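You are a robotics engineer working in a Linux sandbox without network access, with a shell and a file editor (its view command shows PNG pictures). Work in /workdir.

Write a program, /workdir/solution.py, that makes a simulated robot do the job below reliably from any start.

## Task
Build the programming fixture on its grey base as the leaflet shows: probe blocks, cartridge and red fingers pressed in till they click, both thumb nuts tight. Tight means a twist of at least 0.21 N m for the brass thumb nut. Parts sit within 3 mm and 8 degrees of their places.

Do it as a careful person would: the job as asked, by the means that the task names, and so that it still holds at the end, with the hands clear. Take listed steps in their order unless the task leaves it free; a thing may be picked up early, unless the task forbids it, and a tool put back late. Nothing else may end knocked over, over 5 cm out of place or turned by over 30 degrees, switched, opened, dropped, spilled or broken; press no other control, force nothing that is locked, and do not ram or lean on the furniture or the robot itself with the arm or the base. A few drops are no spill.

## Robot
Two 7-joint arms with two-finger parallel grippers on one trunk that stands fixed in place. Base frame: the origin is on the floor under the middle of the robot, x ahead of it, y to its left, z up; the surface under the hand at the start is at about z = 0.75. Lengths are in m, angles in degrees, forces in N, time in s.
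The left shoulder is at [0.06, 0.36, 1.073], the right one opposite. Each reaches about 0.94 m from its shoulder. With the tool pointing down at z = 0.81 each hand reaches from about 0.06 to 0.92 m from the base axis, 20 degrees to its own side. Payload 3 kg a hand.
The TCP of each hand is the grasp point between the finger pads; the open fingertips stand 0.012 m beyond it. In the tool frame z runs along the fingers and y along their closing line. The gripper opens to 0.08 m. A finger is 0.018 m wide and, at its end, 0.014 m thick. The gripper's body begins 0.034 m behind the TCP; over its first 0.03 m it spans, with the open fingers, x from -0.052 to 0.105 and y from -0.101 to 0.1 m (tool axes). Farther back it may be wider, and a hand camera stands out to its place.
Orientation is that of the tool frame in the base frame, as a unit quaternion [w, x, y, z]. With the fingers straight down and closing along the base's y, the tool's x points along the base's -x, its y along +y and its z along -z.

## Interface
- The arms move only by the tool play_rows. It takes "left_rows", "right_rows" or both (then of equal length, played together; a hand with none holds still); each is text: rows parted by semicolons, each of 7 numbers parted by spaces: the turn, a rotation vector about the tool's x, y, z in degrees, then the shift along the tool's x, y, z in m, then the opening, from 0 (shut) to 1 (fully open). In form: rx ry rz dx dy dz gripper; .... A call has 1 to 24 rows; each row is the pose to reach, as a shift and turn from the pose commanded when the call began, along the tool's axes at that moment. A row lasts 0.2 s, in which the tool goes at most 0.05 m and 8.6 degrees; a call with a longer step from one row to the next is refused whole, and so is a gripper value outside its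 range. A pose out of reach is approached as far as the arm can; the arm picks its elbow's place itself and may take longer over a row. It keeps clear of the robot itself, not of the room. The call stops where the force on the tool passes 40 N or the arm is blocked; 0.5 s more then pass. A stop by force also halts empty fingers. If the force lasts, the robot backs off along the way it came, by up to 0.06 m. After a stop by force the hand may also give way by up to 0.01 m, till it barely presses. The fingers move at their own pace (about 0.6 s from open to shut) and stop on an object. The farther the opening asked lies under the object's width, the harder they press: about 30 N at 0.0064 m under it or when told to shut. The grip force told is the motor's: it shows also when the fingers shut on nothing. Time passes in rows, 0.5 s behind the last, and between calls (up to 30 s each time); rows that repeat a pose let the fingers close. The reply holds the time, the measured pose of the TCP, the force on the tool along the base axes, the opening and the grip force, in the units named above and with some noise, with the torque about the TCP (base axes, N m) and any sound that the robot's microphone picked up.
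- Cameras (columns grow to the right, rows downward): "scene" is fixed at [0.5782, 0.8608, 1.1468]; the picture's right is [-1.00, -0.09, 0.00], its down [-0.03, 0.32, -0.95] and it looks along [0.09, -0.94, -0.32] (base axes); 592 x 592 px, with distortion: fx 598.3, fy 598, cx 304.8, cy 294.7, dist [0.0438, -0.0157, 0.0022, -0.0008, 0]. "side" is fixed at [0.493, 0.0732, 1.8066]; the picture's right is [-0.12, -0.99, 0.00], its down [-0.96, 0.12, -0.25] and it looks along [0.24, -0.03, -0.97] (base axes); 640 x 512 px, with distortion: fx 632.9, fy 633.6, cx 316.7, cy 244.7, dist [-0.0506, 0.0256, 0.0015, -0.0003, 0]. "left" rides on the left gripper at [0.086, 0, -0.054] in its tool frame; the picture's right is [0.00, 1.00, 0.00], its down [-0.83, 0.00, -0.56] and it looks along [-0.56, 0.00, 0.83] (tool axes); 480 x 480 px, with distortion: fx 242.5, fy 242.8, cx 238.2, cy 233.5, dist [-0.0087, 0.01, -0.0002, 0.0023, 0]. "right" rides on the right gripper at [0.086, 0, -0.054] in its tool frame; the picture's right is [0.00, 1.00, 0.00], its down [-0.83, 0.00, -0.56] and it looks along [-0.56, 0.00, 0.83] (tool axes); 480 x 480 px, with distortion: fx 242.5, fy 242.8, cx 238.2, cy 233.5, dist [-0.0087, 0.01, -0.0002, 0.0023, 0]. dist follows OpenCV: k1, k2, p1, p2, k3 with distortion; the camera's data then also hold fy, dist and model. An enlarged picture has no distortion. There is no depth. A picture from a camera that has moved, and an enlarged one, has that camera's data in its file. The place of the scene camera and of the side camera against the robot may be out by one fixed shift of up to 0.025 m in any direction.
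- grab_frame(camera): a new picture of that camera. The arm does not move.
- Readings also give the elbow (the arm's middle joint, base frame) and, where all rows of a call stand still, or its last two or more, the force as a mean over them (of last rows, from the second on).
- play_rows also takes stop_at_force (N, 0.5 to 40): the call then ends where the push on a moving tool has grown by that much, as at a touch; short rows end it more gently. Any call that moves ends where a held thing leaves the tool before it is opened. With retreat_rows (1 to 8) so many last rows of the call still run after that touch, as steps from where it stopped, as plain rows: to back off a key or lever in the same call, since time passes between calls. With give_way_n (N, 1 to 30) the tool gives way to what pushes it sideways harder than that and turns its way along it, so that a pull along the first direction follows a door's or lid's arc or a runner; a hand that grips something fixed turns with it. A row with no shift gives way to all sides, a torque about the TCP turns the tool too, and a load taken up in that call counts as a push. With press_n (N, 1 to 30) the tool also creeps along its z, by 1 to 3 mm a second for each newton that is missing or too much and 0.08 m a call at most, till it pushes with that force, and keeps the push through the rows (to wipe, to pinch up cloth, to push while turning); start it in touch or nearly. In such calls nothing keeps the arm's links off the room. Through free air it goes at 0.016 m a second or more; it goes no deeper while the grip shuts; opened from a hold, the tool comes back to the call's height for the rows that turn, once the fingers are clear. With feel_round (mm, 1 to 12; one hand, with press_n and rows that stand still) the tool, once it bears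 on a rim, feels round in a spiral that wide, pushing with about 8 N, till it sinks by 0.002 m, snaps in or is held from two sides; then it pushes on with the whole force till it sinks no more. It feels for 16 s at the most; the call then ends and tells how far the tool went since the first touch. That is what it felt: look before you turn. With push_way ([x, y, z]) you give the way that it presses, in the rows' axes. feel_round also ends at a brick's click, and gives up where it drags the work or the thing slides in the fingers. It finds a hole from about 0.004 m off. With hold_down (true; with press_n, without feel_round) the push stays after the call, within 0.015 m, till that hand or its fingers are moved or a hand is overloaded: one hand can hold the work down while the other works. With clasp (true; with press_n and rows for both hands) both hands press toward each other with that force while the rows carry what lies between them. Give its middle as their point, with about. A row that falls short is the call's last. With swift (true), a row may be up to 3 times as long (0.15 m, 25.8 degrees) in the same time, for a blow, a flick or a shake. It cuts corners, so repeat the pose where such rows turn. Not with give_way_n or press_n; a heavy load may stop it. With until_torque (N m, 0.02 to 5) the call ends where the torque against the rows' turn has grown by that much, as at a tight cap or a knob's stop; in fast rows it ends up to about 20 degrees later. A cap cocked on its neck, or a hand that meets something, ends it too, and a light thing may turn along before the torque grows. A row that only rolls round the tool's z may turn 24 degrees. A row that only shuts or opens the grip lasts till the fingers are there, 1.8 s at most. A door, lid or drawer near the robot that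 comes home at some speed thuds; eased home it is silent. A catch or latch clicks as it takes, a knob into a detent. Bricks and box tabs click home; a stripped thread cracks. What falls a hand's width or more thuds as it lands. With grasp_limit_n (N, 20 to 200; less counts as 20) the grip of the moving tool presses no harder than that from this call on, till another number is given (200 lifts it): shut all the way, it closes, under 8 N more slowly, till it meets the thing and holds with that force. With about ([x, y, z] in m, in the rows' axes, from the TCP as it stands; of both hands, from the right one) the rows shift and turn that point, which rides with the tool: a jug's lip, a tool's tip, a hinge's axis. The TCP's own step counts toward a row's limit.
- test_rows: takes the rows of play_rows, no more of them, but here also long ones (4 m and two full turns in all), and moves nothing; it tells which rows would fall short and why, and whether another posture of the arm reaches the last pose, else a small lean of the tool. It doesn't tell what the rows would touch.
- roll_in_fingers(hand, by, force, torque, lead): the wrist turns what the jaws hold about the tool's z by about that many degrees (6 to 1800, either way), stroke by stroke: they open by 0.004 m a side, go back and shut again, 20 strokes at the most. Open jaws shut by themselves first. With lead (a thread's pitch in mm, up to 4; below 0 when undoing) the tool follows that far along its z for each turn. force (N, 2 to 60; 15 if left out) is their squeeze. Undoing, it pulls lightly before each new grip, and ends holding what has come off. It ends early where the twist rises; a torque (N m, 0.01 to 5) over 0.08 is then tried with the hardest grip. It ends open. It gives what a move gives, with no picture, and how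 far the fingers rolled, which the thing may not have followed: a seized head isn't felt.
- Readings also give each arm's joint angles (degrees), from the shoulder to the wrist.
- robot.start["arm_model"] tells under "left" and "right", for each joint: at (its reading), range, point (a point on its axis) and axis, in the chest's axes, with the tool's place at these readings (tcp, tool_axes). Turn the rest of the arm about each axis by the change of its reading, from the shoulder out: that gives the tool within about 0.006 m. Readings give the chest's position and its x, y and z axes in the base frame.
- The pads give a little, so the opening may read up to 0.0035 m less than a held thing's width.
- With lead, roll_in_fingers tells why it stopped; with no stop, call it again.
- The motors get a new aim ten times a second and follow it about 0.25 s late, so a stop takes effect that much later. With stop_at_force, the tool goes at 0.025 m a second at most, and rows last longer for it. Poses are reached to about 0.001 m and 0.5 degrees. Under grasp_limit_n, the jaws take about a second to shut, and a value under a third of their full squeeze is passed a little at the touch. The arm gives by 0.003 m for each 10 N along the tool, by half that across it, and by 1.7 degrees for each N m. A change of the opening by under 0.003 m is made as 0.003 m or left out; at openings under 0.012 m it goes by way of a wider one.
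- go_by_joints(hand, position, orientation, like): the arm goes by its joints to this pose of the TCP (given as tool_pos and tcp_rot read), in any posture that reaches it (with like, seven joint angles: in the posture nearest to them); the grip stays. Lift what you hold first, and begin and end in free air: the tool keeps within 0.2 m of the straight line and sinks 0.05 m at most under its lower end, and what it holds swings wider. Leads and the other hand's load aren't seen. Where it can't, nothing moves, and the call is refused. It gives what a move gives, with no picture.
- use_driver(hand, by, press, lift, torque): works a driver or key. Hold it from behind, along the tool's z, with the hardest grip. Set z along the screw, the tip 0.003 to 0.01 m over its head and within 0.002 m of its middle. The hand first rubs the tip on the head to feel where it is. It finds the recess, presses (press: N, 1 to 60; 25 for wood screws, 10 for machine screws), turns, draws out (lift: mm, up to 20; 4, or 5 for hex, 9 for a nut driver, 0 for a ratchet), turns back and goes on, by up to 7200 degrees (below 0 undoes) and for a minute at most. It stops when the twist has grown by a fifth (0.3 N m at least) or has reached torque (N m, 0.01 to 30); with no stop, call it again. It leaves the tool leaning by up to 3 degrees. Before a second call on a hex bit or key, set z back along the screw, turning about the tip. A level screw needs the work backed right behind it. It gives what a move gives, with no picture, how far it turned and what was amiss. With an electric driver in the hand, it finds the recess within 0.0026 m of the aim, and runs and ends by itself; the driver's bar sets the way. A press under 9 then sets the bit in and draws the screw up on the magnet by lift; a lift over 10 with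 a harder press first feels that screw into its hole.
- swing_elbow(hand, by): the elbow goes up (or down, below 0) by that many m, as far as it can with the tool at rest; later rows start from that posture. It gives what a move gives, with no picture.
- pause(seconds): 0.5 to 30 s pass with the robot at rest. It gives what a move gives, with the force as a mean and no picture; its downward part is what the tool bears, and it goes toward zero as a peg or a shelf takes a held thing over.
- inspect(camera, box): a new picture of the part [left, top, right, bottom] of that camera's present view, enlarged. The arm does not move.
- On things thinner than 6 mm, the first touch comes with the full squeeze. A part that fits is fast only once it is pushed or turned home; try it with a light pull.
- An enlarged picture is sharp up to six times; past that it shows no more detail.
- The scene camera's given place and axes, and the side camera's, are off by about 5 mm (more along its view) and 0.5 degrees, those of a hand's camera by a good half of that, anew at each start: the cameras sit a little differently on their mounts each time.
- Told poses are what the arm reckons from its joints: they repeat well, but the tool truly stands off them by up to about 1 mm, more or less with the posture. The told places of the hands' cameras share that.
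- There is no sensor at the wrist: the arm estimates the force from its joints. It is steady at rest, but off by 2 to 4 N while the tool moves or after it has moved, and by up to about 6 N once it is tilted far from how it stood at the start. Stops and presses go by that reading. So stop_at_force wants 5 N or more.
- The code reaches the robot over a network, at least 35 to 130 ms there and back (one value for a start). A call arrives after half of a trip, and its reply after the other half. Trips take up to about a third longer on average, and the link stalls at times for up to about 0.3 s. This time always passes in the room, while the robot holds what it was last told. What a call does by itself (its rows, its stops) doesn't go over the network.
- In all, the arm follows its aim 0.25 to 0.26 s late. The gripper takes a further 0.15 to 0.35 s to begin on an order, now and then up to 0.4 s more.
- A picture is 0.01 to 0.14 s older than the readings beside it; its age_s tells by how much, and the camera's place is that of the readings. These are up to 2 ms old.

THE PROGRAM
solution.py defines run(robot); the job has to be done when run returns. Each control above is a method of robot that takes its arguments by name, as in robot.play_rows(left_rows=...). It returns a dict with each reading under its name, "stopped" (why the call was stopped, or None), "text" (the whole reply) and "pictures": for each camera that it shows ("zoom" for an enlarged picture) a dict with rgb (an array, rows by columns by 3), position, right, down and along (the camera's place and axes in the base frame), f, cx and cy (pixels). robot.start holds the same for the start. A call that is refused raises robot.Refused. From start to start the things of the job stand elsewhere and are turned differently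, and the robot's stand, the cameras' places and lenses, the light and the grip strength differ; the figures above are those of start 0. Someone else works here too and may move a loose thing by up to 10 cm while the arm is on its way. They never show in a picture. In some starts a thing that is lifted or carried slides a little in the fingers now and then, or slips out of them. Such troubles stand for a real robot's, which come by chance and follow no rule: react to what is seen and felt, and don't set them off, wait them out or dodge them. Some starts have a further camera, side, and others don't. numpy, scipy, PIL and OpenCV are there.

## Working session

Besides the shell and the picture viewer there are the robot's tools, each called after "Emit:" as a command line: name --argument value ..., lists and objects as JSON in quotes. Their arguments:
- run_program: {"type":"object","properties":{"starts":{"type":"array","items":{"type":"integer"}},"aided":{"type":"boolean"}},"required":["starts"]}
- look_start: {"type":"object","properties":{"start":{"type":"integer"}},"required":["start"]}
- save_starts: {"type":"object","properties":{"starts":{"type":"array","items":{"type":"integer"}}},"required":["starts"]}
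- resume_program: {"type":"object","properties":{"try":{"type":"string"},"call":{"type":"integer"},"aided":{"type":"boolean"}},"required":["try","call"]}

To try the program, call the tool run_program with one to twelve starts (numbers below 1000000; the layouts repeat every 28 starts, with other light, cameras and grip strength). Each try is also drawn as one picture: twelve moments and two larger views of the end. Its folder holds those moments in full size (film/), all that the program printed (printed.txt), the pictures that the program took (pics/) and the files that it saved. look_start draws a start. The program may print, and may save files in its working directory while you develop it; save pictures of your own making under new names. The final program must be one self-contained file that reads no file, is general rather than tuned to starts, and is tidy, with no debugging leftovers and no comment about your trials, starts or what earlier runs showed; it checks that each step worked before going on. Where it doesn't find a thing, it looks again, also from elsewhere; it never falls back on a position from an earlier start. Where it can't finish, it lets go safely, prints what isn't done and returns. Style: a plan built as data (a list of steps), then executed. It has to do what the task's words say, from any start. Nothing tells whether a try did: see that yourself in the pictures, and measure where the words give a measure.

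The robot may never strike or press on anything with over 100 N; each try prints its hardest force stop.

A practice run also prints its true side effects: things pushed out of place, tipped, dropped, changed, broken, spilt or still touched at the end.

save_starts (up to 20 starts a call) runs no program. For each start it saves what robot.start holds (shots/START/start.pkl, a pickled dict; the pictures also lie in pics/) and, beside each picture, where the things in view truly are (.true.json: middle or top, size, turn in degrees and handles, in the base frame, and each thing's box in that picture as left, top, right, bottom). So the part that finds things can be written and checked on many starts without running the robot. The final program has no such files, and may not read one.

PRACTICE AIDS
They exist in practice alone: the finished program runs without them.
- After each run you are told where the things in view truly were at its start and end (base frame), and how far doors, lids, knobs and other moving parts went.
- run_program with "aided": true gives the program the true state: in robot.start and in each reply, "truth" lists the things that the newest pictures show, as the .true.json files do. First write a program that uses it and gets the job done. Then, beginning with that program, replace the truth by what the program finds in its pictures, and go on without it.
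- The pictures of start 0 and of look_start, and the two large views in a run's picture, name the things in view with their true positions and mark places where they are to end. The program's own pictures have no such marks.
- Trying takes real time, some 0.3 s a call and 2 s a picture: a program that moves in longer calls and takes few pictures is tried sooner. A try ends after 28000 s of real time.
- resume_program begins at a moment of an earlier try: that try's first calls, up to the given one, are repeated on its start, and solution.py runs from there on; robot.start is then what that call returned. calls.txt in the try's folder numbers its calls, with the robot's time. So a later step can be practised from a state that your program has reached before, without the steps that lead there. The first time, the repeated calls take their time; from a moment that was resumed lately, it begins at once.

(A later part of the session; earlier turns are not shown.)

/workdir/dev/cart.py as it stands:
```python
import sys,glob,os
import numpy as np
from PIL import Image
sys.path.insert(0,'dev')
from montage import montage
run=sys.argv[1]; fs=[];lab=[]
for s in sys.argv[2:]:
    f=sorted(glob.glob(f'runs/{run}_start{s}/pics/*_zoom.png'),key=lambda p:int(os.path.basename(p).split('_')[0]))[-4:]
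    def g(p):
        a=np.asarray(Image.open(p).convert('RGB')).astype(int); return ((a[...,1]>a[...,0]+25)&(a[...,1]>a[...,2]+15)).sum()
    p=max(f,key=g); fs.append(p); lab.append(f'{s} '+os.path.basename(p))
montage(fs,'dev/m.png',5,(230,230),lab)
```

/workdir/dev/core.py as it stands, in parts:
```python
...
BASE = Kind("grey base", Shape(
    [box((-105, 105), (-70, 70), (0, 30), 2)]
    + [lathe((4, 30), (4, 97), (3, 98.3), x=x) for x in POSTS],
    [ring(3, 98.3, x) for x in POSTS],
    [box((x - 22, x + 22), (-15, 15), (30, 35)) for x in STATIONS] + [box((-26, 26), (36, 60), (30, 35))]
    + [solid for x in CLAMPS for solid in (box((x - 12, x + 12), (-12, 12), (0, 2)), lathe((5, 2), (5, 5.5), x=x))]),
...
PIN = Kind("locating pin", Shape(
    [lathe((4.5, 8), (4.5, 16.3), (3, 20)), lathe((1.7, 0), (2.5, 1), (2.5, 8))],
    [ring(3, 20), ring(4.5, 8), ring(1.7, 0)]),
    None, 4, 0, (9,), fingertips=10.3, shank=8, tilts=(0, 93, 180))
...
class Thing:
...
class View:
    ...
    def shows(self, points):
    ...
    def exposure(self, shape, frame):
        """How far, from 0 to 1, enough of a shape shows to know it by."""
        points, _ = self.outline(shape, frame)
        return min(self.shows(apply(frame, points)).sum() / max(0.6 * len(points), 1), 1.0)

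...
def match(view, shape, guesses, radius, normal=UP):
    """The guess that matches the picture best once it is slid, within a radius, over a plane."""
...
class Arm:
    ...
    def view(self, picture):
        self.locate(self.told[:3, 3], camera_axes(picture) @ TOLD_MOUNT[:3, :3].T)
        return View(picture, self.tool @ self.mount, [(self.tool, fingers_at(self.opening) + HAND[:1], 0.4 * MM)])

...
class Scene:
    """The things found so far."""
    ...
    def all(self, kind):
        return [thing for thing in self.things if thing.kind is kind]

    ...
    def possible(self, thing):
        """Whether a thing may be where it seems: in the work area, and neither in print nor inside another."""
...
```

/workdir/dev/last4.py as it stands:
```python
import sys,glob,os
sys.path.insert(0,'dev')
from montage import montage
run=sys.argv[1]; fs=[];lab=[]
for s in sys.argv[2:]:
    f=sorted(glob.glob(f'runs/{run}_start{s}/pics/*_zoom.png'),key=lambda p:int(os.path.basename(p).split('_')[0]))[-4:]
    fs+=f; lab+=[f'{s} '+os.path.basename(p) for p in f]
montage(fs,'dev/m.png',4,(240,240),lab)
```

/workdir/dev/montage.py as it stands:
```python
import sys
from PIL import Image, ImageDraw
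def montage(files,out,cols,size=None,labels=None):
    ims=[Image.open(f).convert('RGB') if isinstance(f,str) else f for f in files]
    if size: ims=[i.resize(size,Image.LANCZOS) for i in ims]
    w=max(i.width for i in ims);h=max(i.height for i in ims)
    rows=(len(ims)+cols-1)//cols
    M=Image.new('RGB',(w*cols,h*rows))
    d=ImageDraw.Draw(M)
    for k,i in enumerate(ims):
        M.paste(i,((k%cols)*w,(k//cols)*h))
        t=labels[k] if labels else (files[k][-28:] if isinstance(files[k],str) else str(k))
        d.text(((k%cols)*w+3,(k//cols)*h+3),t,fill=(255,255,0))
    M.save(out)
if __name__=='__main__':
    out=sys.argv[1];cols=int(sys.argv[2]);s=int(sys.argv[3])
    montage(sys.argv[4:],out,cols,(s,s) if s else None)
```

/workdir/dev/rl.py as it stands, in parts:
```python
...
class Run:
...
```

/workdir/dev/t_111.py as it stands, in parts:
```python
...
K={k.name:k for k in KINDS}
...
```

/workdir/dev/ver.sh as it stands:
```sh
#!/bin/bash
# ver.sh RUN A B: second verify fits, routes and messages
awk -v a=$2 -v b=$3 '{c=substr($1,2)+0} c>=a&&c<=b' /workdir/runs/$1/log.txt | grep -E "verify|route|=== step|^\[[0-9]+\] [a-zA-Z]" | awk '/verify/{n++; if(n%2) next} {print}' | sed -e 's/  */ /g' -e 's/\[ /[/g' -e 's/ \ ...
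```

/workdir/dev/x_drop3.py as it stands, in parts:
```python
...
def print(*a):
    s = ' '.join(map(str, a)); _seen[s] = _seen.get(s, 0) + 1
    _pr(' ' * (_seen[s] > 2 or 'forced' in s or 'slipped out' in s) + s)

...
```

```bash
cd /workdir && awk '{d=$2-p; p=$2; k=substr($4,1,2); if($1>=403&&$1<=1050 || $1>=90&&$1<190) printf "%s%s%.1f ", ($1%25==0?"\n["$1"] ":""), (k=="pl"?"":k=="in"?"i":k=="pa"?"w":"g"), d}' runs/052_start123/calls.txt | sed -e 's/i0\.[0-9]/i/g' -e 's/w1\.[0-9]/w/g' -e 's/ 0\./ ./g'; echo; grep -h -o "stops so far[^']*" runs/050_start96/log.txt | sort | uniq -c | head; grep -n "passed 40\|over 40\|limit" runs/050_start96/log.txt runs/050_start99/log.txt | cut -c1-420 | head -5
```

```text
i 3.4 w i w w 3.6 2.8 w g0.1 
[100] i i i i i i i i i i i i 2.8 1.9 w g0.1 i i i i i i i 2.6 2.6 
[125] w w i 1.8 w i 1.2 w i .8 .8 1.5 i 1.2 i 1.2 2.3 1.4 w i 1.0 .7 .8 .7 .8 
[150] .8 .8 .7 .8 1.1 i 1.4 1.6 w 1.3 4.2 3.6 .9 w w i 2.2 w g0.1 i i i 3.7 w i 
[175] i 5.7 3.2 .7 w w i 2.0 w i 1.2 w i .9 2.0 4.6 1.1 i 1.6 1.6 w i 3.9 2.6 1.5 w w i 2.0 w i 1.2 w i .9 .7 .8 
[425] 1.6 i 1.2 i 1.6 3.4 .7 w i 1.0 .7 .8 .8 .7 3.7 i .8 .8 .8 .7 .8 .8 .7 .8 .8 
[450] 1.9 i .8 .8 .7 .8 4.5 1.0 i 1.6 1.6 w i 1.4 4.0 1.3 w w i 2.0 w i 1.2 w i 
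[475] .9 .8 .8 1.5 i 1.2 i 1.7 4.5 .8 .8 w i 1.3 .8 .7 .8 .8 .7 .8 .7 .8 3.6 i 1.2 
[500] .8 .7 .8 .8 .8 .7 4.6 2.6 i .9 .7 .8 1.6 i 1.6 1.6 w i 2.7 4.1 2.8 w w i 2.0 
[525] w i 1.2 w i .9 .7 .8 .8 .7 1.6 i 1.6 i 1.4 2.2 .8 w i 1.3 w i .9 .8 .8 
[550] 1.5 i i 1.6 .8 w i 1.9 1.5 w i 1.4 3.3 w i 4.5 1.2 w w i 1.9 w i 1.2 w 
[575] i .9 .7 1.0 1.5 i 1.6 i 1.3 2.4 .8 w i 1.2 w i .9 .8 .8 .7 .8 .7 1.6 i i 
[600] 1.6 .8 .8 w i 1.8 1.6 w i 1.4 2.9 w i i 4.2 1.2 w w i 2.0 w i 1.3 w i 
[625] .8 .8 .8 1.5 i 1.6 i 1.4 2.6 .7 w i 1.3 w i 1.0 .9 .7 .8 .8 .7 .8 .8 .7 .8 
[650] 1.4 i i 1.7 .8 .8 .7 w i 2.1 1.6 w i 1.3 4.4 w i i i 4.0 1.2 w w i 2.0 
[675] w i 1.2 w i .8 .8 .7 .8 1.6 i 1.6 i 1.4 2.9 .7 w i 1.3 w i .9 .8 1.5 i 
[700] i 1.8 .8 .7 .8 .8 w i 1.8 1.6 w i 1.6 2.9 w i i i i 10.0 2.8 w w i 2.7 
[725] w i 1.4 w i .9 .7 .8 .8 1.5 i 1.2 i 1.6 1.5 .8 w i 1.0 .7 .8 3.6 i .8 .8 
[750] .8 .9 .7 .8 .8 4.5 2.0 i 1.6 1.6 w i 1.4 2.5 w i i i i 5.8 1.3 w w i 2.1 
[775] w i 1.4 w i .8 .8 .8 .7 1.4 i 1.3 i 1.6 3.2 .8 w i .9 .8 .8 .7 .8 .8 .7 
[800] .8 .7 .8 3.6 i .8 .7 .8 .7 .8 .8 4.5 2.0 i 1.4 1.6 w i 1.5 2.5 w i i i i 
[825] 4.7 .7 1.4 w w i 2.0 w i 1.2 w i 1.6 i 1.2 i 1.6 4.6 .7 .8 w i 1.0 .8 .8 
[850] .7 .8 .8 .7 3.6 i .8 .8 .7 .8 .8 .7 .8 2.4 i 1.4 1.6 w i 3.8 1.6 w w i 2.7 
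[875] w i 1.2 w i .8 .8 .7 1.6 i 1.2 i 1.8 2.6 .8 w i 1.0 .7 .8 1.0 .8 .7 .8 .8 
[900] .7 .8 2.8 i 1.6 2.8 .8 .7 1.6 3.0 1.5 4.6 2.8 .7 .8 1.6 3.3 1.6 4.6 2.7 .8 .7 .8 1.6 2.9 
[925] 1.4 4.6 2.7 .8 .8 .7 1.6 5.0 1.5 4.6 2.8 1.5 3.0 1.4 4.5 2.8 .8 1.5 3.1 1.9 4.5 2.8 1.6 2.9 1.6 
[950] 4.6 2.9 1.6 3.0 1.4 4.6 2.7 .8 .8 1.9 3.4 1.4 4.6 2.3 1.4 1.2 1.3 .8 1.4 1.1 1.6 .7 1.6 1.1 1.4 
[975] 1.6 w i 4.3 4.0 w w i 2.7 w i 1.2 w i .9 1.7 i 1.2 i 1.8 1.9 .8 w i 1.0 
[1000] .8 .7 2.7 i 1.7 4.6 .8 .7 1.6 2.9 1.4 4.6 2.7 .8 1.6 5.1 1.6 4.6 2.7 .8 1.4 3.7 2.1 4.6 2.7 
[1025] .8 1.6 2.9 1.6 4.6 2.7 .8 1.6 2.9 1.6 4.7 2.7 .8 .8 1.5 4.6 1.4 4.5 2.6 .7 .8 1.8 2.9 1.6 4.6 
[1050] 2.7 
     17 stops so far: 1, the hardest at 40 N
runs/050_start96/log.txt:1358:[1370]     call play r 1 {'stop_at_force': 12} t 1835.3 [ 836.9 -377.5  793.9] F [-1.1, 1.1, -2.0] o 0.0214 0.0 j4 79.1 j7 3.9 STOP ['stops so far: 1, the hardest at 40 N', 'stopped in row 1 (right hand): the force on the tool passed its limit at 40 N (the readings are from after the']
runs/050_start99/log.txt:2300:[1675]     call play r 6  t 1703.8 [788.  -96.9 805.2] F [-2.1, -2.9, 1.9] o 0.0799 0.1 j4 67.5 j7 -29.6 STOP ['stops so far: 1, the hardest at 40 N', 'stopped in row 4 (right hand): the force on the tool passed its limit at 40 N (the readings are from after the']
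runs/050_start99/log.txt:2301:[1675] the right arm stopped: stopped in row 4 (right hand): the force on the tool passed its limit at 40 N (the readings are from after the stop); the commanded pose is now the measured one
```

```bash
cd /workdir; cat dev/t_107.py | head -50; sed -n 1,40p dev/t_111.py; awk '{c=substr($1,2)+0} c>=590&&c<=680' runs/051_start107/log.txt | grep -v "call " | sed -e 's/  */ /g' | cut -c1-150 | head -70
```

```text
from t_111 import *
J,_=job('051_start107',1015,9)
R=Run('051_start107'); t=R.views[min(k for k in R.views if k>1015)]['truth']; t=t['things'] if isinstance(t,dict) else t
print([x for x in t if 'pin' in x['name'] and x['tilt']>30])
for yaw in range(0,360,45):
    th=Thing(PIN,PIN.resting(turn(z=yaw)@turn(y=90),np.array([.804,-.016,.78]))); J.scene.things.append(th); tr=J.righting(th); J.scene.things.pop()
    s=None if np.isfinite(tr.cost) else best_shove(J.arms['right'],th,J.scene.surroundings(th),J.scene.table)
    print(yaw,round(tr.cost,1),s and (s[1]-s[0])[:3,3]*1e3)
import sys,os; sys.path.insert(0,'/workdir/dev')
from rl import *
import core,time; from core import *
np.set_printoptions(precision=1,suppress=True,linewidth=170)
K={k.name:k for k in KINDS}
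def job(run,c,step):
    R=Run(run); c=min(k for k in R.views if k>c); J=Job.__new__(Job); S=J.scene=Scene(); S.things=[Thing(K[n],T) for n,T in R.views[c]['things']]; S.table=S.all(BASE)[0].frame[2,3]
    J.arms={}
    for side,o in (('right',-1),('left',1)):
        A=J.arms[side]=Arm.__new__(Arm); A.outward=o; A.side=side; A.shoulder=np.array([0.06,0.36*o,1.073])
    J.holes=[Thing(KINDS[a],np.array(b)) for a,b in R.log['states'][step]['holes']]
    return J,[t for t in S.things if tilt_of(t.frame)>30]
if __name__=='__main__':
    for a in sys.argv[1:]:
        run,c,step=a.split(':'); J,(t,*_)=job(run,int(c),int(step)); t0=time.time(); tr=J.righting(t)
        print(a,t.middle*1e3,round(tr.cost,1),tr.arm.side,tr.goal[:3,3]*1e3,round(tilt_of(tr.goal)),round(time.time()-t0,1),'s')
        cloud=J.scene.surroundings(t); A=J.arms['right']
        for cost,g,w,att in sorted(tumbled_grasps(t),key=lambda o:o[0])[:3]:
            T=t.frame@g; print('  ',round(cost,1),round(tilt_of(att)),T[:3,3]*1e3,'gap',round(clearance(T,w+SPARE,cloud,J.scene.table)*1e3,1),'slack',round(A.slack(T)*1e3),
              [round(min(pose_cost(A,raised(t.kind.resting(turn(z=y)@att,h.frame[:3,3])@g,.004),w,cloud,J.scene.table) for y in range(0,360,20)),1).item() if 0 else round(float(min(pose_cost(A,raised(t.kind.resting(turn(z=y)@att,h.frame[:3,3])@g,.004),w,cloud,J.scene.table) for y in range(0,360,20))),1) for h in J.holes])
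[590] fit#222 identify locating pin 1 q=0.00 [753.88 92.94 789.58] yaw -0.00 tilt 0.0 d [0. 0. 0.] [0. 0. 0.] true-err [ 4.88 11.94 -12.42] tilt 0
[590] fit#223 identify locating pin 1 q=0.70 [746.9 13.29 809.43] yaw -0.01 tilt 4.2 d [ 0.38 0.87 -0. ] [ 0.43 -4.21 -0.03] true-err [-2.1 -3.71 7.43
[591] fit#224 identify locating pin 1 q=0.00 [800.88 -53.6 784.41] yaw 87.07 tilt 94.6 d [-1.58 1.97 -0. ] [-1.43 1.57 7.09] true-err [ -3.12 -37.6 -0
[591] fit#225 identify locating pin 1 q=0.00 [819.84 -38.72 759.58] yaw -0.00 tilt 0.0 d [0. 0. 0.] [0. 0. 0.] true-err [ 15.84 -22.72 -25.42] tilt 90
[592] fit#226 identify locating pin 1 q=0.00 [818.8 59.61 784.41] yaw -110.00 tilt 93.0 d [0. 0. 0.] [0. 0. 0.] true-err [ 69.8 -21.39 -17.59] tilt 0
[592] fit#227 identify locating pin 1 q=0.00 [841.22 52.04 754.41] yaw -70.00 tilt 93.0 d [0. 0. 0.] [0. 0. 0.] true-err [ 37.22 68.04 -30.59] tilt 90
[593] fit#228 identify locating pin 1 q=0.00 [705.42 23.45 754.41] yaw -90.00 tilt 93.0 d [0. 0. 0.] [0. 0. 0.] true-err [-43.58 6.45 -47.59] tilt 0
[593] fit#229 identify locating pin 1 q=0.36 [704.52 -35.03 784.41] yaw -90.53 tilt 93.4 d [-0.18 1.04 0. ] [ 0.42 0.11 -0.53] true-err [-44.48 -52.03
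[594] fit#230 identify locating pin 1 q=0.39 [761.5 -76.7 754.41] yaw 82.00 tilt 92.5 d [ 0.2 0.99 -0. ] [0.54 0.04 2. ] true-err [-42.5 -60.7 -30.59]
[595] fit#231 identify locating pin 1 q=0.29 [789.33 69.06 804.26] yaw -99.33 tilt 92.9 d [0.23 0.45 0. ] [-0.09 0.02 0.67] true-err [ 40.33 -11.94 2.
[595] fit#232 identify locating pin 1 q=0.22 [815.44 148.36 801.43] yaw -90.01 tilt 0.0 d [-1.74 -1.59 -0. ] [-0. -0. -0.01] true-err [66.44 67.36 -0.
[595] fit#233 identify locating pin 1 q=0.00 [802.24 82.66 784.41] yaw -110.00 tilt 93.0 d [0. 0. 0.] [0. 0. 0.] true-err [ 53.24 1.66 -17.59] tilt 0
[596] fit#234 identify locating pin 1 q=0.16 [939.21 7.27 754.41] yaw -89.64 tilt 91.9 d [ 0.36 -1.25 0. ] [-1.13 0.09 0.36] true-err [135.21 23.27 -3
[597] fit#235 identify locating pin 1 q=0.00 [705.38 -72.37 754.41] yaw 10.00 tilt 93.0 d [0. 0. 0.] [0. 0. 0.] true-err [-43.62 -89.37 -47.59] tilt 0
[597] fit#236 identify locating pin 1 q=0.15 [708.81 -68.27 784.41] yaw -0.04 tilt 91.8 d [3.15 0.43 0. ] [ -0.46 -1.21 -10.03] true-err [-40.19 -85.2
[598] fit#237 identify locating pin 1 q=0.00 [705.14 25.89 754.41] yaw -90.00 tilt 93.0 d [0. 0. 0.] [0. 0. 0.] true-err [-43.86 8.89 -47.59] tilt 0
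[598] fit#238 identify locating pin 1 q=0.23 [704.72 29.41 784.41] yaw 90.03 tilt 90.4 d [-0.36 -0.24 0. ] [2.63 0.62 0.01] true-err [-44.28 12.41 -17
[599] fit#239 identify locating pin 1 q=0.29 [752.74 -78.22 754.41] yaw 92.16 tilt 92.6 d [ 0.59 0.96 -0. ] [ 0.42 -0.08 2.16] true-err [-51.26 -62.22
[600] fit#240 identify locating pin 1 q=0.00 [753.99 92.56 789.58] yaw -0.00 tilt 0.0 d [0. 0. 0.] [0. 0. 0.] true-err [ 4.99 11.56 -12.42] tilt 0
[600] fit#241 identify locating pin 1 q=0.57 [746.9 74.05 809.43] yaw -0.23 tilt 4.6 d [ 0.12 0.78 -0. ] [ 2.69 -3.7 -0.31] true-err [-2.1 -6.95 7.43]
[601] fit#242 identify locating pin 1 q=0.00 [848.4 -78.92 754.41] yaw 90.00 tilt 93.0 d [0. 0. 0.] [0. 0. 0.] true-err [ 44.4 -62.92 -30.59] tilt 90
[602] fit#243 identify locating pin 1 q=0.00 [801.48 80.21 784.41] yaw -110.90 tilt 85.3 d [-1.35 -1.33 -0. ] [-6.91 3.43 9.09] true-err [ 52.48 -0.79
[602] fit#244 identify locating pin 1 q=0.00 [839.96 79.92 754.41] yaw 50.00 tilt 93.0 d [0. 0. 0.] [0. 0. 0.] true-err [ 90.96 -1.08 -47.59] tilt 0
[603] fit#245 identify locating pin 1 q=0.36 [953.37 -71.44 754.41] yaw -90.61 tilt 92.1 d [ 0.52 0.9 -0. ] [-0.95 -0.49 -0.61] true-err [149.37 -55.4
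[604] fit#246 identify locating pin 1 q=0.00 [841.98 51.85 754.41] yaw -80.00 tilt 93.0 d [0. 0. 0.] [0. 0. 0.] true-err [ 37.98 67.85 -30.59] tilt 90
[605] fit#247 identify locating pin 1 q=0.00 [695.54 149.31 754.41] yaw -90.00 tilt 93.0 d [0. 0. 0.] [0. 0. 0.] true-err [-53.46 68.31 -47.59] tilt 0
[605] fit#248 identify locating pin 1 q=0.30 [705.16 117.04 789.58] yaw 0.37 tilt 3.9 d [-0.58 -0.3 -0. ] [-2.95 -2.59 0.43] true-err [-43.84 36.04 -1
[606] fit#249 identify locating pin 1 q=0.39 [ 949.2 -123.25 754.41] yaw 70.29 tilt 84.3 d [ 0.13 0.05 -0. ] [ 8.23 -2.85 0.28] true-err [139.2 37.75 
[607] fit#250 identify locating pin 1 q=0.00 [847.73 79.78 754.41] yaw 140.00 tilt 93.0 d [0. 0. 0.] [0. 0. 0.] true-err [ 98.73 -1.22 -47.59] tilt 0
[608] fit#251 identify locating pin 1 q=0.31 [ 768.89 -132.22 784.41] yaw -166.03 tilt 96.6 d [ 1.34 -0.93 -0. ] [ 0.29 -3.6 3.98] true-err [-41.11 28
[608] fit#252 identify locating pin 1 q=0.26 [ 764.63 -136.68 781.58] yaw -89.92 tilt 0.0 d [-0.33 0.12 0. ] [0. 0. 0.08] true-err [-45.37 24.32 -0.42
[608] fit#253 identify locating pin 1 q=0.29 [ 772.48 -148.91 759.58] yaw -0.13 tilt 2.1 d [ 0.14 -0.17 -0. ] [-1.37 -1.54 -0.12] true-err [-37.52 12.
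[608] fit#254 identify locating pin 1 q=0.17 [ 775.64 -153.08 751.58] yaw -90.15 tilt 0.0 d [-0.15 -0.19 -0. ] [ 0. -0. -0.15] true-err [-34.36 7.92 -
[609] fit#255 identify locating pin 1 q=0.00 [783.94 117.08 758.41] yaw 170.00 tilt 93.0 d [0. 0. 0.] [0. 0. 0.] true-err [ 34.94 36.08 -43.59] tilt 0
[609] fit#256 identify locating pin 1 q=0.66 [747.05 74.49 809.43] yaw -0.37 tilt 7.3 d [ 0.58 0.19 -0. ] [ 5.36 -5.01 -0.6 ] true-err [-1.95 -6.51 7.
[609] fit#257 identify locating pin 1 q=0.84 [749.44 81.63 801.43] yaw -90.10 tilt 0.0 d [ 0.17 -0.3 -0. ] [ 0. 0. -0.1] true-err [ 0.44 0.63 -0.57] t
[609] fit#258 identify locating pin 1 q=0.80 [754.26 93.92 789.58] yaw 0.19 tilt 5.6 d [0.55 0.03 0. ] [ 5.54 -0.75 0.15] true-err [ 5.26 12.92 -12.42
[609] fit#259 identify locating pin 1 q=0.00 [756.69 101.63 781.58] yaw -90.00 tilt 0.0 d [0. 0. 0.] [0. 0. 0.] true-err [ 7.69 20.63 -20.42] tilt 0
[610] fit#260 identify locating pin 1 q=0.41 [983.25 -5.17 754.41] yaw -100.83 tilt 94.3 d [-0.34 -0.57 -0. ] [ 1.29 -0.27 -0.83] true-err [179.25 10.
[613] fit#261 verify locating pin 2 q=0.57 [771.54 -77.3 746.31] yaw -90.48 tilt 11.4 d [1.17 0.66 0.63] [ 7.82 -8.33 0.01] true-err [-32.46 -61.3 -38
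[614] fit#262 <genexpr> locating pin 2 q=0.62 [771.44 -77.15 746.43] yaw -89.98 tilt 11.5 d [-0.11 0.15 0.13] [0.83 0.83 0.62] true-err [-32.56 -61.15
[614] fit#263 <genexpr> locating pin 2 q=0.39 [769.62 -77.32 747.52] yaw 89.30 tilt 168.0 d [ 0.06 -0.03 0.52] [-1.35 -1.82 -0.43] true-err [-34.38 -6
[617] fit#264 verify locating pin 2 q=0.37 [767.6 -4.43 809.8 ] yaw -83.17 tilt 106.5 d [-0.03 -0.93 0.57] [8.44 0.43 2.12] true-err [ 18.6 -21.43 7.8
[618] fit#265 <genexpr> locating pin 2 q=0.40 [767.62 -4.42 809.78] yaw -82.83 tilt 107.1 d [ 0.02 0.01 -0.03] [0.43 0.67 0.35] true-err [ 18.62 -21.4
[618] fit#266 <genexpr> locating pin 2 q=0.00 [764.54 3.25 793.61] yaw 96.83 tilt 73.5 d [0. 0. 0.] [0. 0. 0.] true-err [ 15.54 -13.75 -8.39] tilt 0
[622] fit#267 identify locating pin 1 q=0.28 [794.39 -12.91 809.43] yaw -0.13 tilt 13.6 d [ 0.81 -2.1 -0. ] [-13.5 -1.94 0.1 ] true-err [-9.61 3.09 24
[622] fit#268 identify locating pin 1 q=0.22 [792.01 -7.33 801.43] yaw -89.89 tilt 0.0 d [ 0.07 -0.2 -0. ] [0. 0. 0.11] true-err [-11.99 8.67 16.43] t
[622] fit#269 identify locating pin 1 q=0.84 [789.54 -2.04 789.58] yaw -0.11 tilt 6.2 d [ 0.52 -0.9 -0. ] [-5.09 -3.6 0.05] true-err [-14.46 13.96 4.5
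[622] fit#270 identify locating pin 1 q=0.00 [787.09 2.74 781.58] yaw -90.00 tilt 0.0 d [0. 0. 0.] [0. 0. 0.] true-err [-16.91 18.74 -3.42] tilt 90
[623] fit#271 identify locating pin 1 q=0.36 [787.66 68.6 804.26] yaw -75.28 tilt 92.1 d [ 0.67 0. -0. ] [-0.93 0.06 -5.27] true-err [ 38.66 -12.4 2.2
[623] fit#272 identify locating pin 1 q=0.18 [792.32 51.96 801.43] yaw -90.00 tilt 0.0 d [ 0.23 -0.09 -0. ] [-0. 0. 0.] true-err [ 43.32 -29.04 -0.57]
[623] fit#273 identify locating pin 1 q=0.00 [782.31 86.57 784.41] yaw -70.00 tilt 93.0 d [0. 0. 0.] [0. 0. 0.] true-err [ 33.31 5.57 -17.59] tilt 0
[623] fit#274 identify locating pin 1 q=0.00 [787.37 70.31 781.58] yaw -90.00 tilt 0.0 d [0. 0. 0.] [0. 0. 0.] true-err [ 38.37 -10.69 -20.42] tilt 0
[624] fit#275 identify locating pin 1 q=0.27 [794.43 -12.53 809.43] yaw -0.10 tilt 11.1 d [ 0.53 -1.64 -0. ] [-10.95 -1.5 0.04] true-err [-9.57 3.47 2
[624] fit#276 identify locating pin 1 q=0.28 [792.32 -7.13 801.43] yaw -89.99 tilt 0.0 d [ 0.32 -0.04 0. ] [-0. -0. 0.01] true-err [-11.68 8.87 16.43]
[624] fit#277 identify locating pin 1 q=0.00 [742.29 24.78 789.58] yaw -0.00 tilt 0.0 d [0. 0. 0.] [0. 0. 0.] true-err [ -6.71 7.78 -12.42] tilt 0
[624] fit#278 identify locating pin 1 q=0.00 [787.27 2.63 781.58] yaw -90.00 tilt 0.0 d [0. 0. 0.] [0. 0. 0.] true-err [-16.73 18.63 -3.42] tilt 90
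[625] fit#279 identify locating pin 1 q=0.00 [742.95 25.18 789.58] yaw -0.00 tilt 0.0 d [0. 0. 0.] [0. 0. 0.] true-err [ -6.05 8.18 -12.42] tilt 0
[625] fit#280 identify locating pin 1 q=0.68 [753.7 11.78 809.43] yaw -1.12 tilt 1.8 d [ 0.03 0.13 -0. ] [-0.97 -1.56 -1.1 ] true-err [ 4.7 -5.22 7.43
[625] fit#281 identify locating pin 1 q=0.94 [749.04 17.23 801.43] yaw -89.55 tilt 0.0 d [-0.14 0.09 -0. ] [0. 0. 0.45] true-err [ 0.04 0.23 -0.57] ti
[626] fit#282 identify locating pin 1 q=0.40 [786.93 -77.03 809.43] yaw 0.73 tilt 175.0 d [ 1.5 -0.51 -0. ] [-2.16 -4.56 0.82] true-err [-17.07 -61.03
[626] fit#283 identify locating pin 1 q=0.54 [785.2 -76.7 801.43] yaw -90.01 tilt 0.0 d [ 0.64 -0.01 -0. ] [ 0. -0. -0.01] true-err [-18.8 -60.7 16.43
[626] fit#284 identify locating pin 1 q=0.75 [771.45 -77.14 759.58] yaw 0.20 tilt 9.5 d [-0.39 -0.87 0. ] [-1.29 9.4 0.09] true-err [-32.55 -61.14 -25
[626] fit#285 identify locating pin 1 q=0.53 [769.97 -76.99 751.58] yaw -89.97 tilt 0.0 d [ 0.39 -0.77 0. ] [ 0. -0. 0.03] true-err [-34.03 -60.99 -33
[626] fit#286 identify locating pin 1 q=0.33 [797.52 -42.73 784.41] yaw -98.96 tilt 90.0 d [-0.46 0.55 0. ] [-2.96 0.44 -8.95] true-err [ -6.48 -26.73
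[626] fit#287 identify locating pin 1 q=0.41 [779.14 -76.72 781.58] yaw -90.17 tilt 0.0 d [ 0.87 -0.25 -0. ] [ 0. -0. -0.17] true-err [-24.86 -60.72 -
[627] fit#288 identify locating pin 1 q=0.29 [794.69 43.66 809.43] yaw 0.03 tilt 8.1 d [ 0.56 -1.02 -0. ] [-7.83 -2.15 0.18] true-err [45.69 26.66 7.4
[627] fit#289 identify locating pin 1 q=0.23 [792.3 51.77 801.43] yaw -89.99 tilt 0.0 d [ 0.01 -0.17 -0. ] [-0. -0. 0.01] true-err [ 43.3 -29.23 -0.57
[627] fit#290 identify locating pin 1 q=0.00 [782.39 86.8 784.41] yaw -70.00 tilt 93.0 d [0. 0. 0.] [0. 0. 0.] true-err [ 33.39 5.8 -17.59] tilt 0
[627] fit#291 identify locating pin 1 q=0.00 [787.63 70.45 781.58] yaw -90.00 tilt 0.0 d [0. 0. 0.] [0. 0. 0.] true-err [ 38.63 -10.55 -20.42] tilt 0
```

```bash
cd /workdir && python3 - <<'E'
import re
for l in open('runs/051_start107/log.txt'):
    m=re.match(r'\[(\d+)\].*fit#\d+ (\S+) locating pin (\d) q=(\S+) \[\s*(\S+)\s+(\S+)\s+([-\d.]+)\s*\] yaw\s+(\S+) tilt\s+(\S+)',l)
    if m and abs(float(m[5])-804)<9 and abs(float(m[6])+16)<12 and float(m[7])<795: print(m.groups())
E
cat dev/t_find.py | head -40; cat dev/rl.py | head -40; cat dev/x_drop3.py
```

```text
('588', 'identify', '1', '0.00', '808.65', '-25.95', '784.41', '-109.16', '99.7')
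('628', 'identify', '1', '0.41', '809.56', '-15.5', '789.58', '0.10', '174.2')
('726', 'identify', '1', '0.00', '809.78', '-14.41', '789.58', '-0.00', '0.0')
('801', 'identify', '1', '0.00', '795.97', '-18.78', '784.41', '-160.00', '93.0')
('1094', 'identify', '1', '0.00', '801.21', '-15.87', '781.58', '-90.00', '0.0')
('1099', 'identify', '1', '0.00', '800.55', '-16.9', '784.41', '-50.00', '93.0')
('1105', 'identify', '1', '0.62', '800.17', '-14.91', '784.41', '-43.06', '94.9')
('1112', 'identify', '1', '0.93', '801.12', '-14.34', '784.41', '-55.29', '94.8')
('1133', 'identify', '1', '0.00', '809.26', '-14.45', '789.58', '-0.00', '0.0')
('1137', 'identify', '1', '0.00', '809.28', '-15.01', '789.58', '-0.00', '0.0')
('1188', 'identify', '1', '0.00', '798.43', '-16.8', '784.41', '-140.00', '93.0')
"""benchmark of Scene.identify on logged search views. t_find.py make | run"""
import sys,os; sys.path.insert(0,'/workdir/dev')
os.environ['OMP_NUM_THREADS']='1'; os.environ['OPENBLAS_NUM_THREADS']='1'
from rl import *
import core; from core import *
from multiprocessing import Pool
cv2.setNumThreads(1)
K={k.name:k for k in KINDS}
if sys.argv[1]=='make':
    cases=[]; rng=np.random.default_rng(0)
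    for r in sorted(glob.glob('/workdir/runs/04[034]_*')):
        R=Run(os.path.basename(r)); calls={}
        for f in R.fits:
            if f['who']=='identify' and f['call']>135 and K[f['name']].small: calls.setdefault(f['call'],[]).append(f)
        pos={};neg=[]
        for c,fs in calls.items():
            if c not in R.files: continue
            f=fs[0]; k=K[f['name']]; p=json.load(open(R.files[c][:-4]+'.json')); p['rgb']=np.zeros((4,4,3)); p.setdefault('f',p.get('fx'))
            v=View(p,R.views[c]['camera']); n=Image.open(R.files[c]).size[0]; fl=f['guess'][2,3]+k.shank*MM
            pt=v.on_plane(np.array([n/2,n/2]),(f['guess'][2,3]+k.shape.middle[2])*UP)[0]; half=n/2/v.scale(pt); pt[2]=fl
            rad=0.032 if half>0.044 else 0.008+k.shape.size.max()/10
            known=[apply(T,k.shape.middle) for nm,T in R.views[c]['things'] if nm==k.name]
            lost=[t for t in f['truth'] if all(norm(m-t['centre'])>0.008 for m in known)]
            hit=[t for t in lost if abs(v.project(np.array(t['centre']))-n/2).max()<rad*v.scale(pt)*0.95]
            b=max(fs,key=lambda f:f['q']); old=(b['q'],apply(b['T'],k.shape.middle))
            case=(os.path.basename(r),c,k.name,pt,rad,[t['centre'] for t in lost],bool(hit),old)
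            if hit: pos.setdefault(tuple(np.round(hit[0]['centre'],2)),[]).append(case)
            else: neg.append(case)
        for v in pos.values(): cases+=v[:5]
        cases+=[neg[i] for i in rng.permutation(len(neg))[:12]]
    pickle.dump(cases,open('/workdir/dev/find.pkl','wb')); print(len(cases),sum(c[6] for c in cases)); sys.exit()
cases=pickle.load(open('/workdir/dev/find.pkl','rb')); _R={}
def one(case):
    r,c,name,pt,rad,lost,hit,old=case
    if r not in _R: _R.clear(); _R[r]=Run(r)
    R=_R[r]; k=K[name]; S=Scene(); S.things=[Thing(K[n],T) for n,T in R.views[c]['things']]; S.table=S.all(BASE)[0].frame[2,3]; S.last_seen=pt
    class A: load=None; look_at=staticmethod(lambda *a: R.view(c))
    t=Thing(k,pose(pt-k.shank*MM*UP,turn(z=-90))); q=S.identify(A,t,pt,rad)
    return q*S.possible(t),t.middle
def report(res):
"""Run loader: R=Run('010_start0'); R.picture(call), R.view(call)"""
import sys,pickle,glob,json,os; sys.path.insert(0,'/workdir/dev')
import numpy as np
from PIL import Image
class Run:
    def __init__(s,name):
        s.dir='/workdir/runs/'+name; s.log=pickle.load(open(s.dir+'/log.pkl','rb')); s.fits=s.log['fits']; s.views=s.log['views']
        files=sorted([f for f in glob.glob(s.dir+'/pics/*.png') if not os.path.basename(f).startswith('000_')],key=lambda f:int(os.path.basename(f).split('_')[0]))
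        calls=sorted(s.views)
        if len(files)<len(calls): print('pictures missing',len(files),len(calls)); s.files=dict(zip(calls,files))
        else: s.files=dict(zip(calls,files[len(files)-len(calls):]))
    def rgb(s,c): return np.array(Image.open(s.files[c]).convert('RGB'))
    def picture(s,c):
        p=json.load(open(s.files[c][:-4]+'.json')); p['rgb']=s.rgb(c)
        if 'f' not in p: p['f']=p['fx']
        return p
    def view(s,c):
        import core
        v=s.views[c]
        return core.View(s.picture(c),v['camera'],[(v['tool'],core.fingers_at(v['opening'])+core.HAND[:1],0.4e-3)])
    def full(s,c,name,near=None):
        """view with all other things as blockers"""
        import core
        v=s.view(c);K={k.name:k for k in core.KINDS};T=s.views[c]['things']
        own=[f for n,f in T if n==name];own=min(own,key=lambda f:np.linalg.norm(f[:3,3]-near[:3,3])) if near is not None and own else own[0] if own else near
        v.blockers+=[(f,K[n].shape.bulk,-0.7e-3) for n,f in T if f is not own and np.linalg.norm(f[:3,3]-own[:3,3])<0.16]
        return v

_D = dict(rng=None, left=None, steps=None); _E2 = 0; _NDROP = 4
_play = Arm.play
def _p(self, rows, **o):
    if self.load and _D['left'] is not None and norm(rows[-1][:3, 3]) > 0.005:
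        if _D['left'] < len(rows):
            k = _D['left']; _D['left'] = None; rows = (list(rows) + [rows[-1]] * 2)[:k + 2]; g = min((self.opening + 0.008) / 0.08, 1)
            text = ";".join(" ".join(f"{v:.5f}" for v in (*rotvec(r[:3, :3]), *r[:3, 3], g if i >= k else 0)) for i, r in enumerate(rows))
            self.read(self.robot.play_rows(**{f"{self.side}_rows": text}))
            rep = dict(self.set_opening(0)); print('DROP', self.load.kind.name, (self.tool[:3, 3] * 1e3).round()); rep['stopped'] = 'forced'
            return rep
        _D['left'] -= len(rows)
    return _play(self, rows, **o)
Arm.play = _p
_co = Job.carry_out
def _c(self, step):
    if _D['rng'] is None:
        _D['rng'] = np.random.default_rng(int(self.scene.table * 1e9)); _D['steps'] = {int(_D['rng'].integers(6, 9)), 9}
    i = PLAN.index(step); _D['left'] = int(_D['rng'].integers(1, 19)) if i in _D['steps'] else None; _D['steps'].discard(i)
    return _co(self, step)
Job.carry_out = _c
_enter = Job.enter
def _bad(arm):
    arm.look(); t = _S['truth']; t = t['things'] if isinstance(t, dict) else t
    return sum('pin' in x['name'] and x['tilt'] > 20 for x in t)
def _e(self, arm, step, goal):
    _enter(self, arm, step, goal)
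    if not _E2 or PLAN.index(step) != 11 or sum(bool(p.step) for p in self.scene.all(PIN)) < 4: return
    _D['left'] = None; T = goal @ inverse(arm.held); how = -0.2
    for n in range(_E2):
        if _bad(arm): print('E2 landing', n, how); break
        arm.set_opening(arm.opening + SPARE); arm.move(raised(arm.tool, 0.02), 0.01)
        b = _bad(arm); arm.move(T, 0.005); arm.settle(T); arm.set_opening(0)
        if b: print('E2 release', n, how); break
        arm.move(raised(arm.tool, 0.012), 0.003); arm.settle(raised(T, 0.012))
        if _bad(arm): print('E2 regrip', n); break
        how = (1.5, -0.2)[n % 2]
        arm.glide(raised(arm.tool, T[2, 3] + how * MM - arm.tool[2, 3]), 1.2 * MM, stop_at_force=7)
    else: print('E2 none')
Job.enter = _e
_pr = print; _seen = {}
def print(*a):
    s = ' '.join(map(str, a)); _seen[s] = _seen.get(s, 0) + 1
    _pr(' ' * (_seen[s] > 2 or 'forced' in s or 'slipped out' in s) + s)

DeadEnd.cost = 21
_un = Job.undone; Job.undone = lambda self: [s for s in _un(self) if PLAN.index(s) <= 9]
```

```bash
cd /workdir && W=150 dev/ver.sh 051_start107 1000 1260 | head -30; cat > dev/t_107b.py <<'E'
from t_111 import *
R=Run('051_start107')
for f in R.fits:
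    if f['call'] in (1105,1112) and f['q']>0.6:
        v=R.view(f['call']); T=R.views[f['call']]['things']
        v.blockers+=[(fr,K[n].shape.bulk,-0.7e-3) for n,fr in T]
        S=Scene(); S.things=[Thing(K[n],fr) for n,fr in T]; S.table=S.all(BASE)[0].frame[2,3]; S.last_seen=np.zeros(3)
        print(f['call'],f['q'],f['T'][:3,3]*1e3,v.exposure(PIN.shape,f['T']),S.possible(Thing(PIN,f['T'])),v.camera[:3,3]*1e3)
P=np.array([[.803,-.015,.7845]])
for c in sorted(R.views):
    if c>570 and c in R.files and 'zoom' not in R.files[c]:
        v=R.view(c); T=R.views[c]['things']; a=v.shows(P)[0]; v.blockers+=[(fr,K[n].shape.bulk,-0.7e-3) for n,fr in T]
        print(c,v.camera[:3,3]*1e3,a,v.shows(P)[0])
E
cd dev && python3 t_107b.py
```

```text
[1015] === step 9 locating pin clock 955 real 1162
[1015] route none [813 59 792]
[1015] no hand can get at the locating pin
[1174] fit#1118 q49 [733 198 822] tilt 0 true-err [-16 117 20] tilt 0
[1206] fit#1170 q30 [763 -89 760] tilt 81 true-err [-40 -73 -24] tilt 90
[1252] fit#1256 q23 [852 15 770] tilt 98 true-err [48 31 -14] tilt 90
[1260] fit#1262 q61 [827 57 778] tilt 80 true-err [37 58 -23] tilt 0
1105 0.625 [792.9  -8.1 785.3] 0.0 True [714.1  93.9 937.6]
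1112 0.9333333333333333 [795.5  -6.1 785.2] 0.0 True [714.1  93.9 937.6]
581 [699.6 -44.6 943.1] True False
621 [824.  -75.6 950.9] True True
661 [716.3  50.7 947.3] True False
716 [ 600.2 -157.6 1057.2] True False
766 [ 625.8  322.2 1061.4] False False
794 [ 512.2 -279.5 1004.8] True False
827 [ 515.1  104.  1050.2] True False
880 [ 666.  -361.6 1011.5] True False
922 [ 667.8  444.5 1009.9] True False
1021 [704.4   0.7 922.9] True False
1051 [826.1 -28.3 948.6] True True
1087 [714.1  93.9 937.6] True False
1117 [ 603.2 -159.1 1057.9] True False
1150 [ 624.3  321.4 1060.3] False False
1179 [ 512.4 -278.7 1003.8] True False
1215 [ 516.7  103.3 1048.9] True False
1273 [ 664.4 -365.3 1010. ] True False
1305 [ 668.4  445.3 1010.4] True False
1364 [652.2 220.1 948.6] True False
1406 [768.2 273.4 950.3] False False
1457 [751.1 269.3 948.5] False False
1509 [748.5 267.  948.9] False False
```

```bash
cd /workdir && sed -n 40,70p dev/t_find.py; cat dev/build.py | head -30; nproc; sed -i "s#runs/04\[034\]_\*')#runs/04[034]_*')+glob.glob('/workdir/runs/05[01]_*')#" dev/t_find.py && cd dev && python3 t_find.py make && time python3 t_find.py run | tail -20
```

```text
def report(res):
    good=np.array([bool(c[5]) and norm(np.array(c[5])-m).min()<0.022 for c,(q,m) in zip(cases,res)]); q=np.array([x[0] for x in res]); hit=np.array([c[6] for c in cases])
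    for th in (0.5,0.6,0.7,0.8): print(th,'found',(good&hit&(q>th)).sum(),'of',hit.sum(),'false',(~good&(q>th)).sum(),'of',len(q))
    obj={}
    for c,g,x in zip(cases,good,q):
        if c[6]: 
            p=min(c[5],key=lambda p:norm(p-c[3])); obj.setdefault((c[0][1:3]+'_'+c[0][-2:],c[2][:5],tuple(int(round(v*100)) for v in p)),[]).append(x*g)
    print('objects',len(obj),'missed',[(*k,len(v),round(max(v),2).item()) for k,v in obj.items() if max(v)<0.55])
if sys.argv[1]=='old': report([c[7] for c in cases])
else:
    with Pool(2) as P: res=P.map(one,cases,25)
    pickle.dump(res,open('/workdir/dev/find_res.pkl','wb')); report(res)
import sys,glob,pickle
s=''.join(open(f).read() for f in sorted(glob.glob('/workdir/src/*.py')))
open('/workdir/dev/core.py','w').write(s)
if len(sys.argv)>1:
    d=open('/workdir/dev/debug.py').read()
    if len(sys.argv)>3:
        st=pickle.load(open(f'/workdir/runs/{sys.argv[2]}/log.pkl','rb'))['states'][int(sys.argv[3])]
        d=d.replace('_RESUME = None',f"_RESUME = (({sys.argv[3]},{sys.argv[4] if len(sys.argv)>4 else 99}), {st!r})");print('resume at call',st['call'])
    s+=d
    if sys.argv[1].endswith('.py'): s+=open(sys.argv[1]).read()
open('/workdir/solution.py','w').write(s);compile(s,'s','exec')
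2
1002 611
0.5 found 393 of 611 false 46 of 1002
0.6 found 322 of 611 false 20 of 1002
0.7 found 280 of 611 false 10 of 1002
0.8 found 196 of 611 false 7 of 1002
objects 250 missed [('43_38', 'locat', (82, 8, 78), 3, 0.47), ('43_38', 'locat', (85, -31, 76), 3, 0.37), ('43_38', 'locat', (60, -12, 75), 1, 0.46), ('43_39', 'locat', (87, -8, 75), 5, 0.53), ('43_40', 'locat', (78, 6, 80), 5, 0.51), ('43_40', 'locat', (60, -22, 76), 1, 0.0), ('43_40', 'locat', (60, -22, 75), 2, 0.0), ('43_40', 'locat', (73, 5, 78), 5, 0.0), ('43_40', 'locat', (56, -18, 76), 2, 0.47), ('43_40', 'locat', (56, -18, 75), 2, 0.49), ('43_42', 'locat', (80, 18, 76), 2, 0.0), ('43_42', 'locat', (77, 0, 81), 3, 0.0), ('43_42', 'locat', (77, 10, 80), 1, 0.0), ('43_43', 'locat', (71, 9, 78), 3, 0.5), ('43_43', 'locat', (77, 2, 80), 1, 0.0), ('43_43', 'locat', (60, -14, 76), 1, 0.49), ('43_43', 'locat', (78, -9, 76), 5, 0.48), ('43_43', 'locat', (58, -18, 75), 1, 0.49), ('43_45', 'locat', (77, 4, 80), 5, 0.0), ('44_50', 'locat', (91, -9, 76), 1, 0.53), ('44_50', 'locat', (57, -20, 75), 1, 0.5), ('44_50', 'red f', (72, 2, 79), 1, 0.46), ('44_50', 'red f', (60, -16, 76), 1, 0.43), ('44_54', 'locat', (66, 10, 76), 2, 0.52), ('44_54', 'locat', (57, -16, 75), 1, 0.47), ('44_57', 'locat', (80, -1, 78), 5, 0.15), ('50_01', 'red f', (60, -16, 76), 1, 0.0), ('50_03', 'red f', (78, -10, 77), 3, 0.48), ('50_03', 'red f', (60, -16, 76), 1, 0.0), ('50_95', 'red f', (60, -16, 76), 1, 0.41), ('50_96', 'red f', (60, -16, 76), 1, 0.5), ('50_97', 'red f', (60, -16, 76), 4, 0.43), ('50_97', 'red f', (70, -28, 76), 1, 0.0), ('50_97', 'red f', (85, -30, 76), 4, 0.38), ('50_99', 'locat', (82, 7, 78), 5, 0.35), ('50_99', 'locat', (80, -23, 76), 1, 0.51), ('50_99', 'locat', (86, -25, 78), 1, 0.49), ('50_99', 'locat', (57, -18, 76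), 1, 0.51), ('51_07', 'locat', (80, -2, 78), 5, 0.0), ('51_08', 'locat', (78, 2, 80), 4, 0.52), ('51_08', 'locat', (68, 8, 76), 1, 0.39), ('51_08', 'locat', (80, 4, 78), 1, 0.0), ('51_11', 'locat', (78, -22, 76), 2, 0.54), ('51_13', 'locat', (86, -29, 79), 5, 0.49), ('51_13', 'locat', (91, -35, 76), 3, 0.43)]
real	3m48.727s
user	7m27.200s
sys	0m2.567s
```

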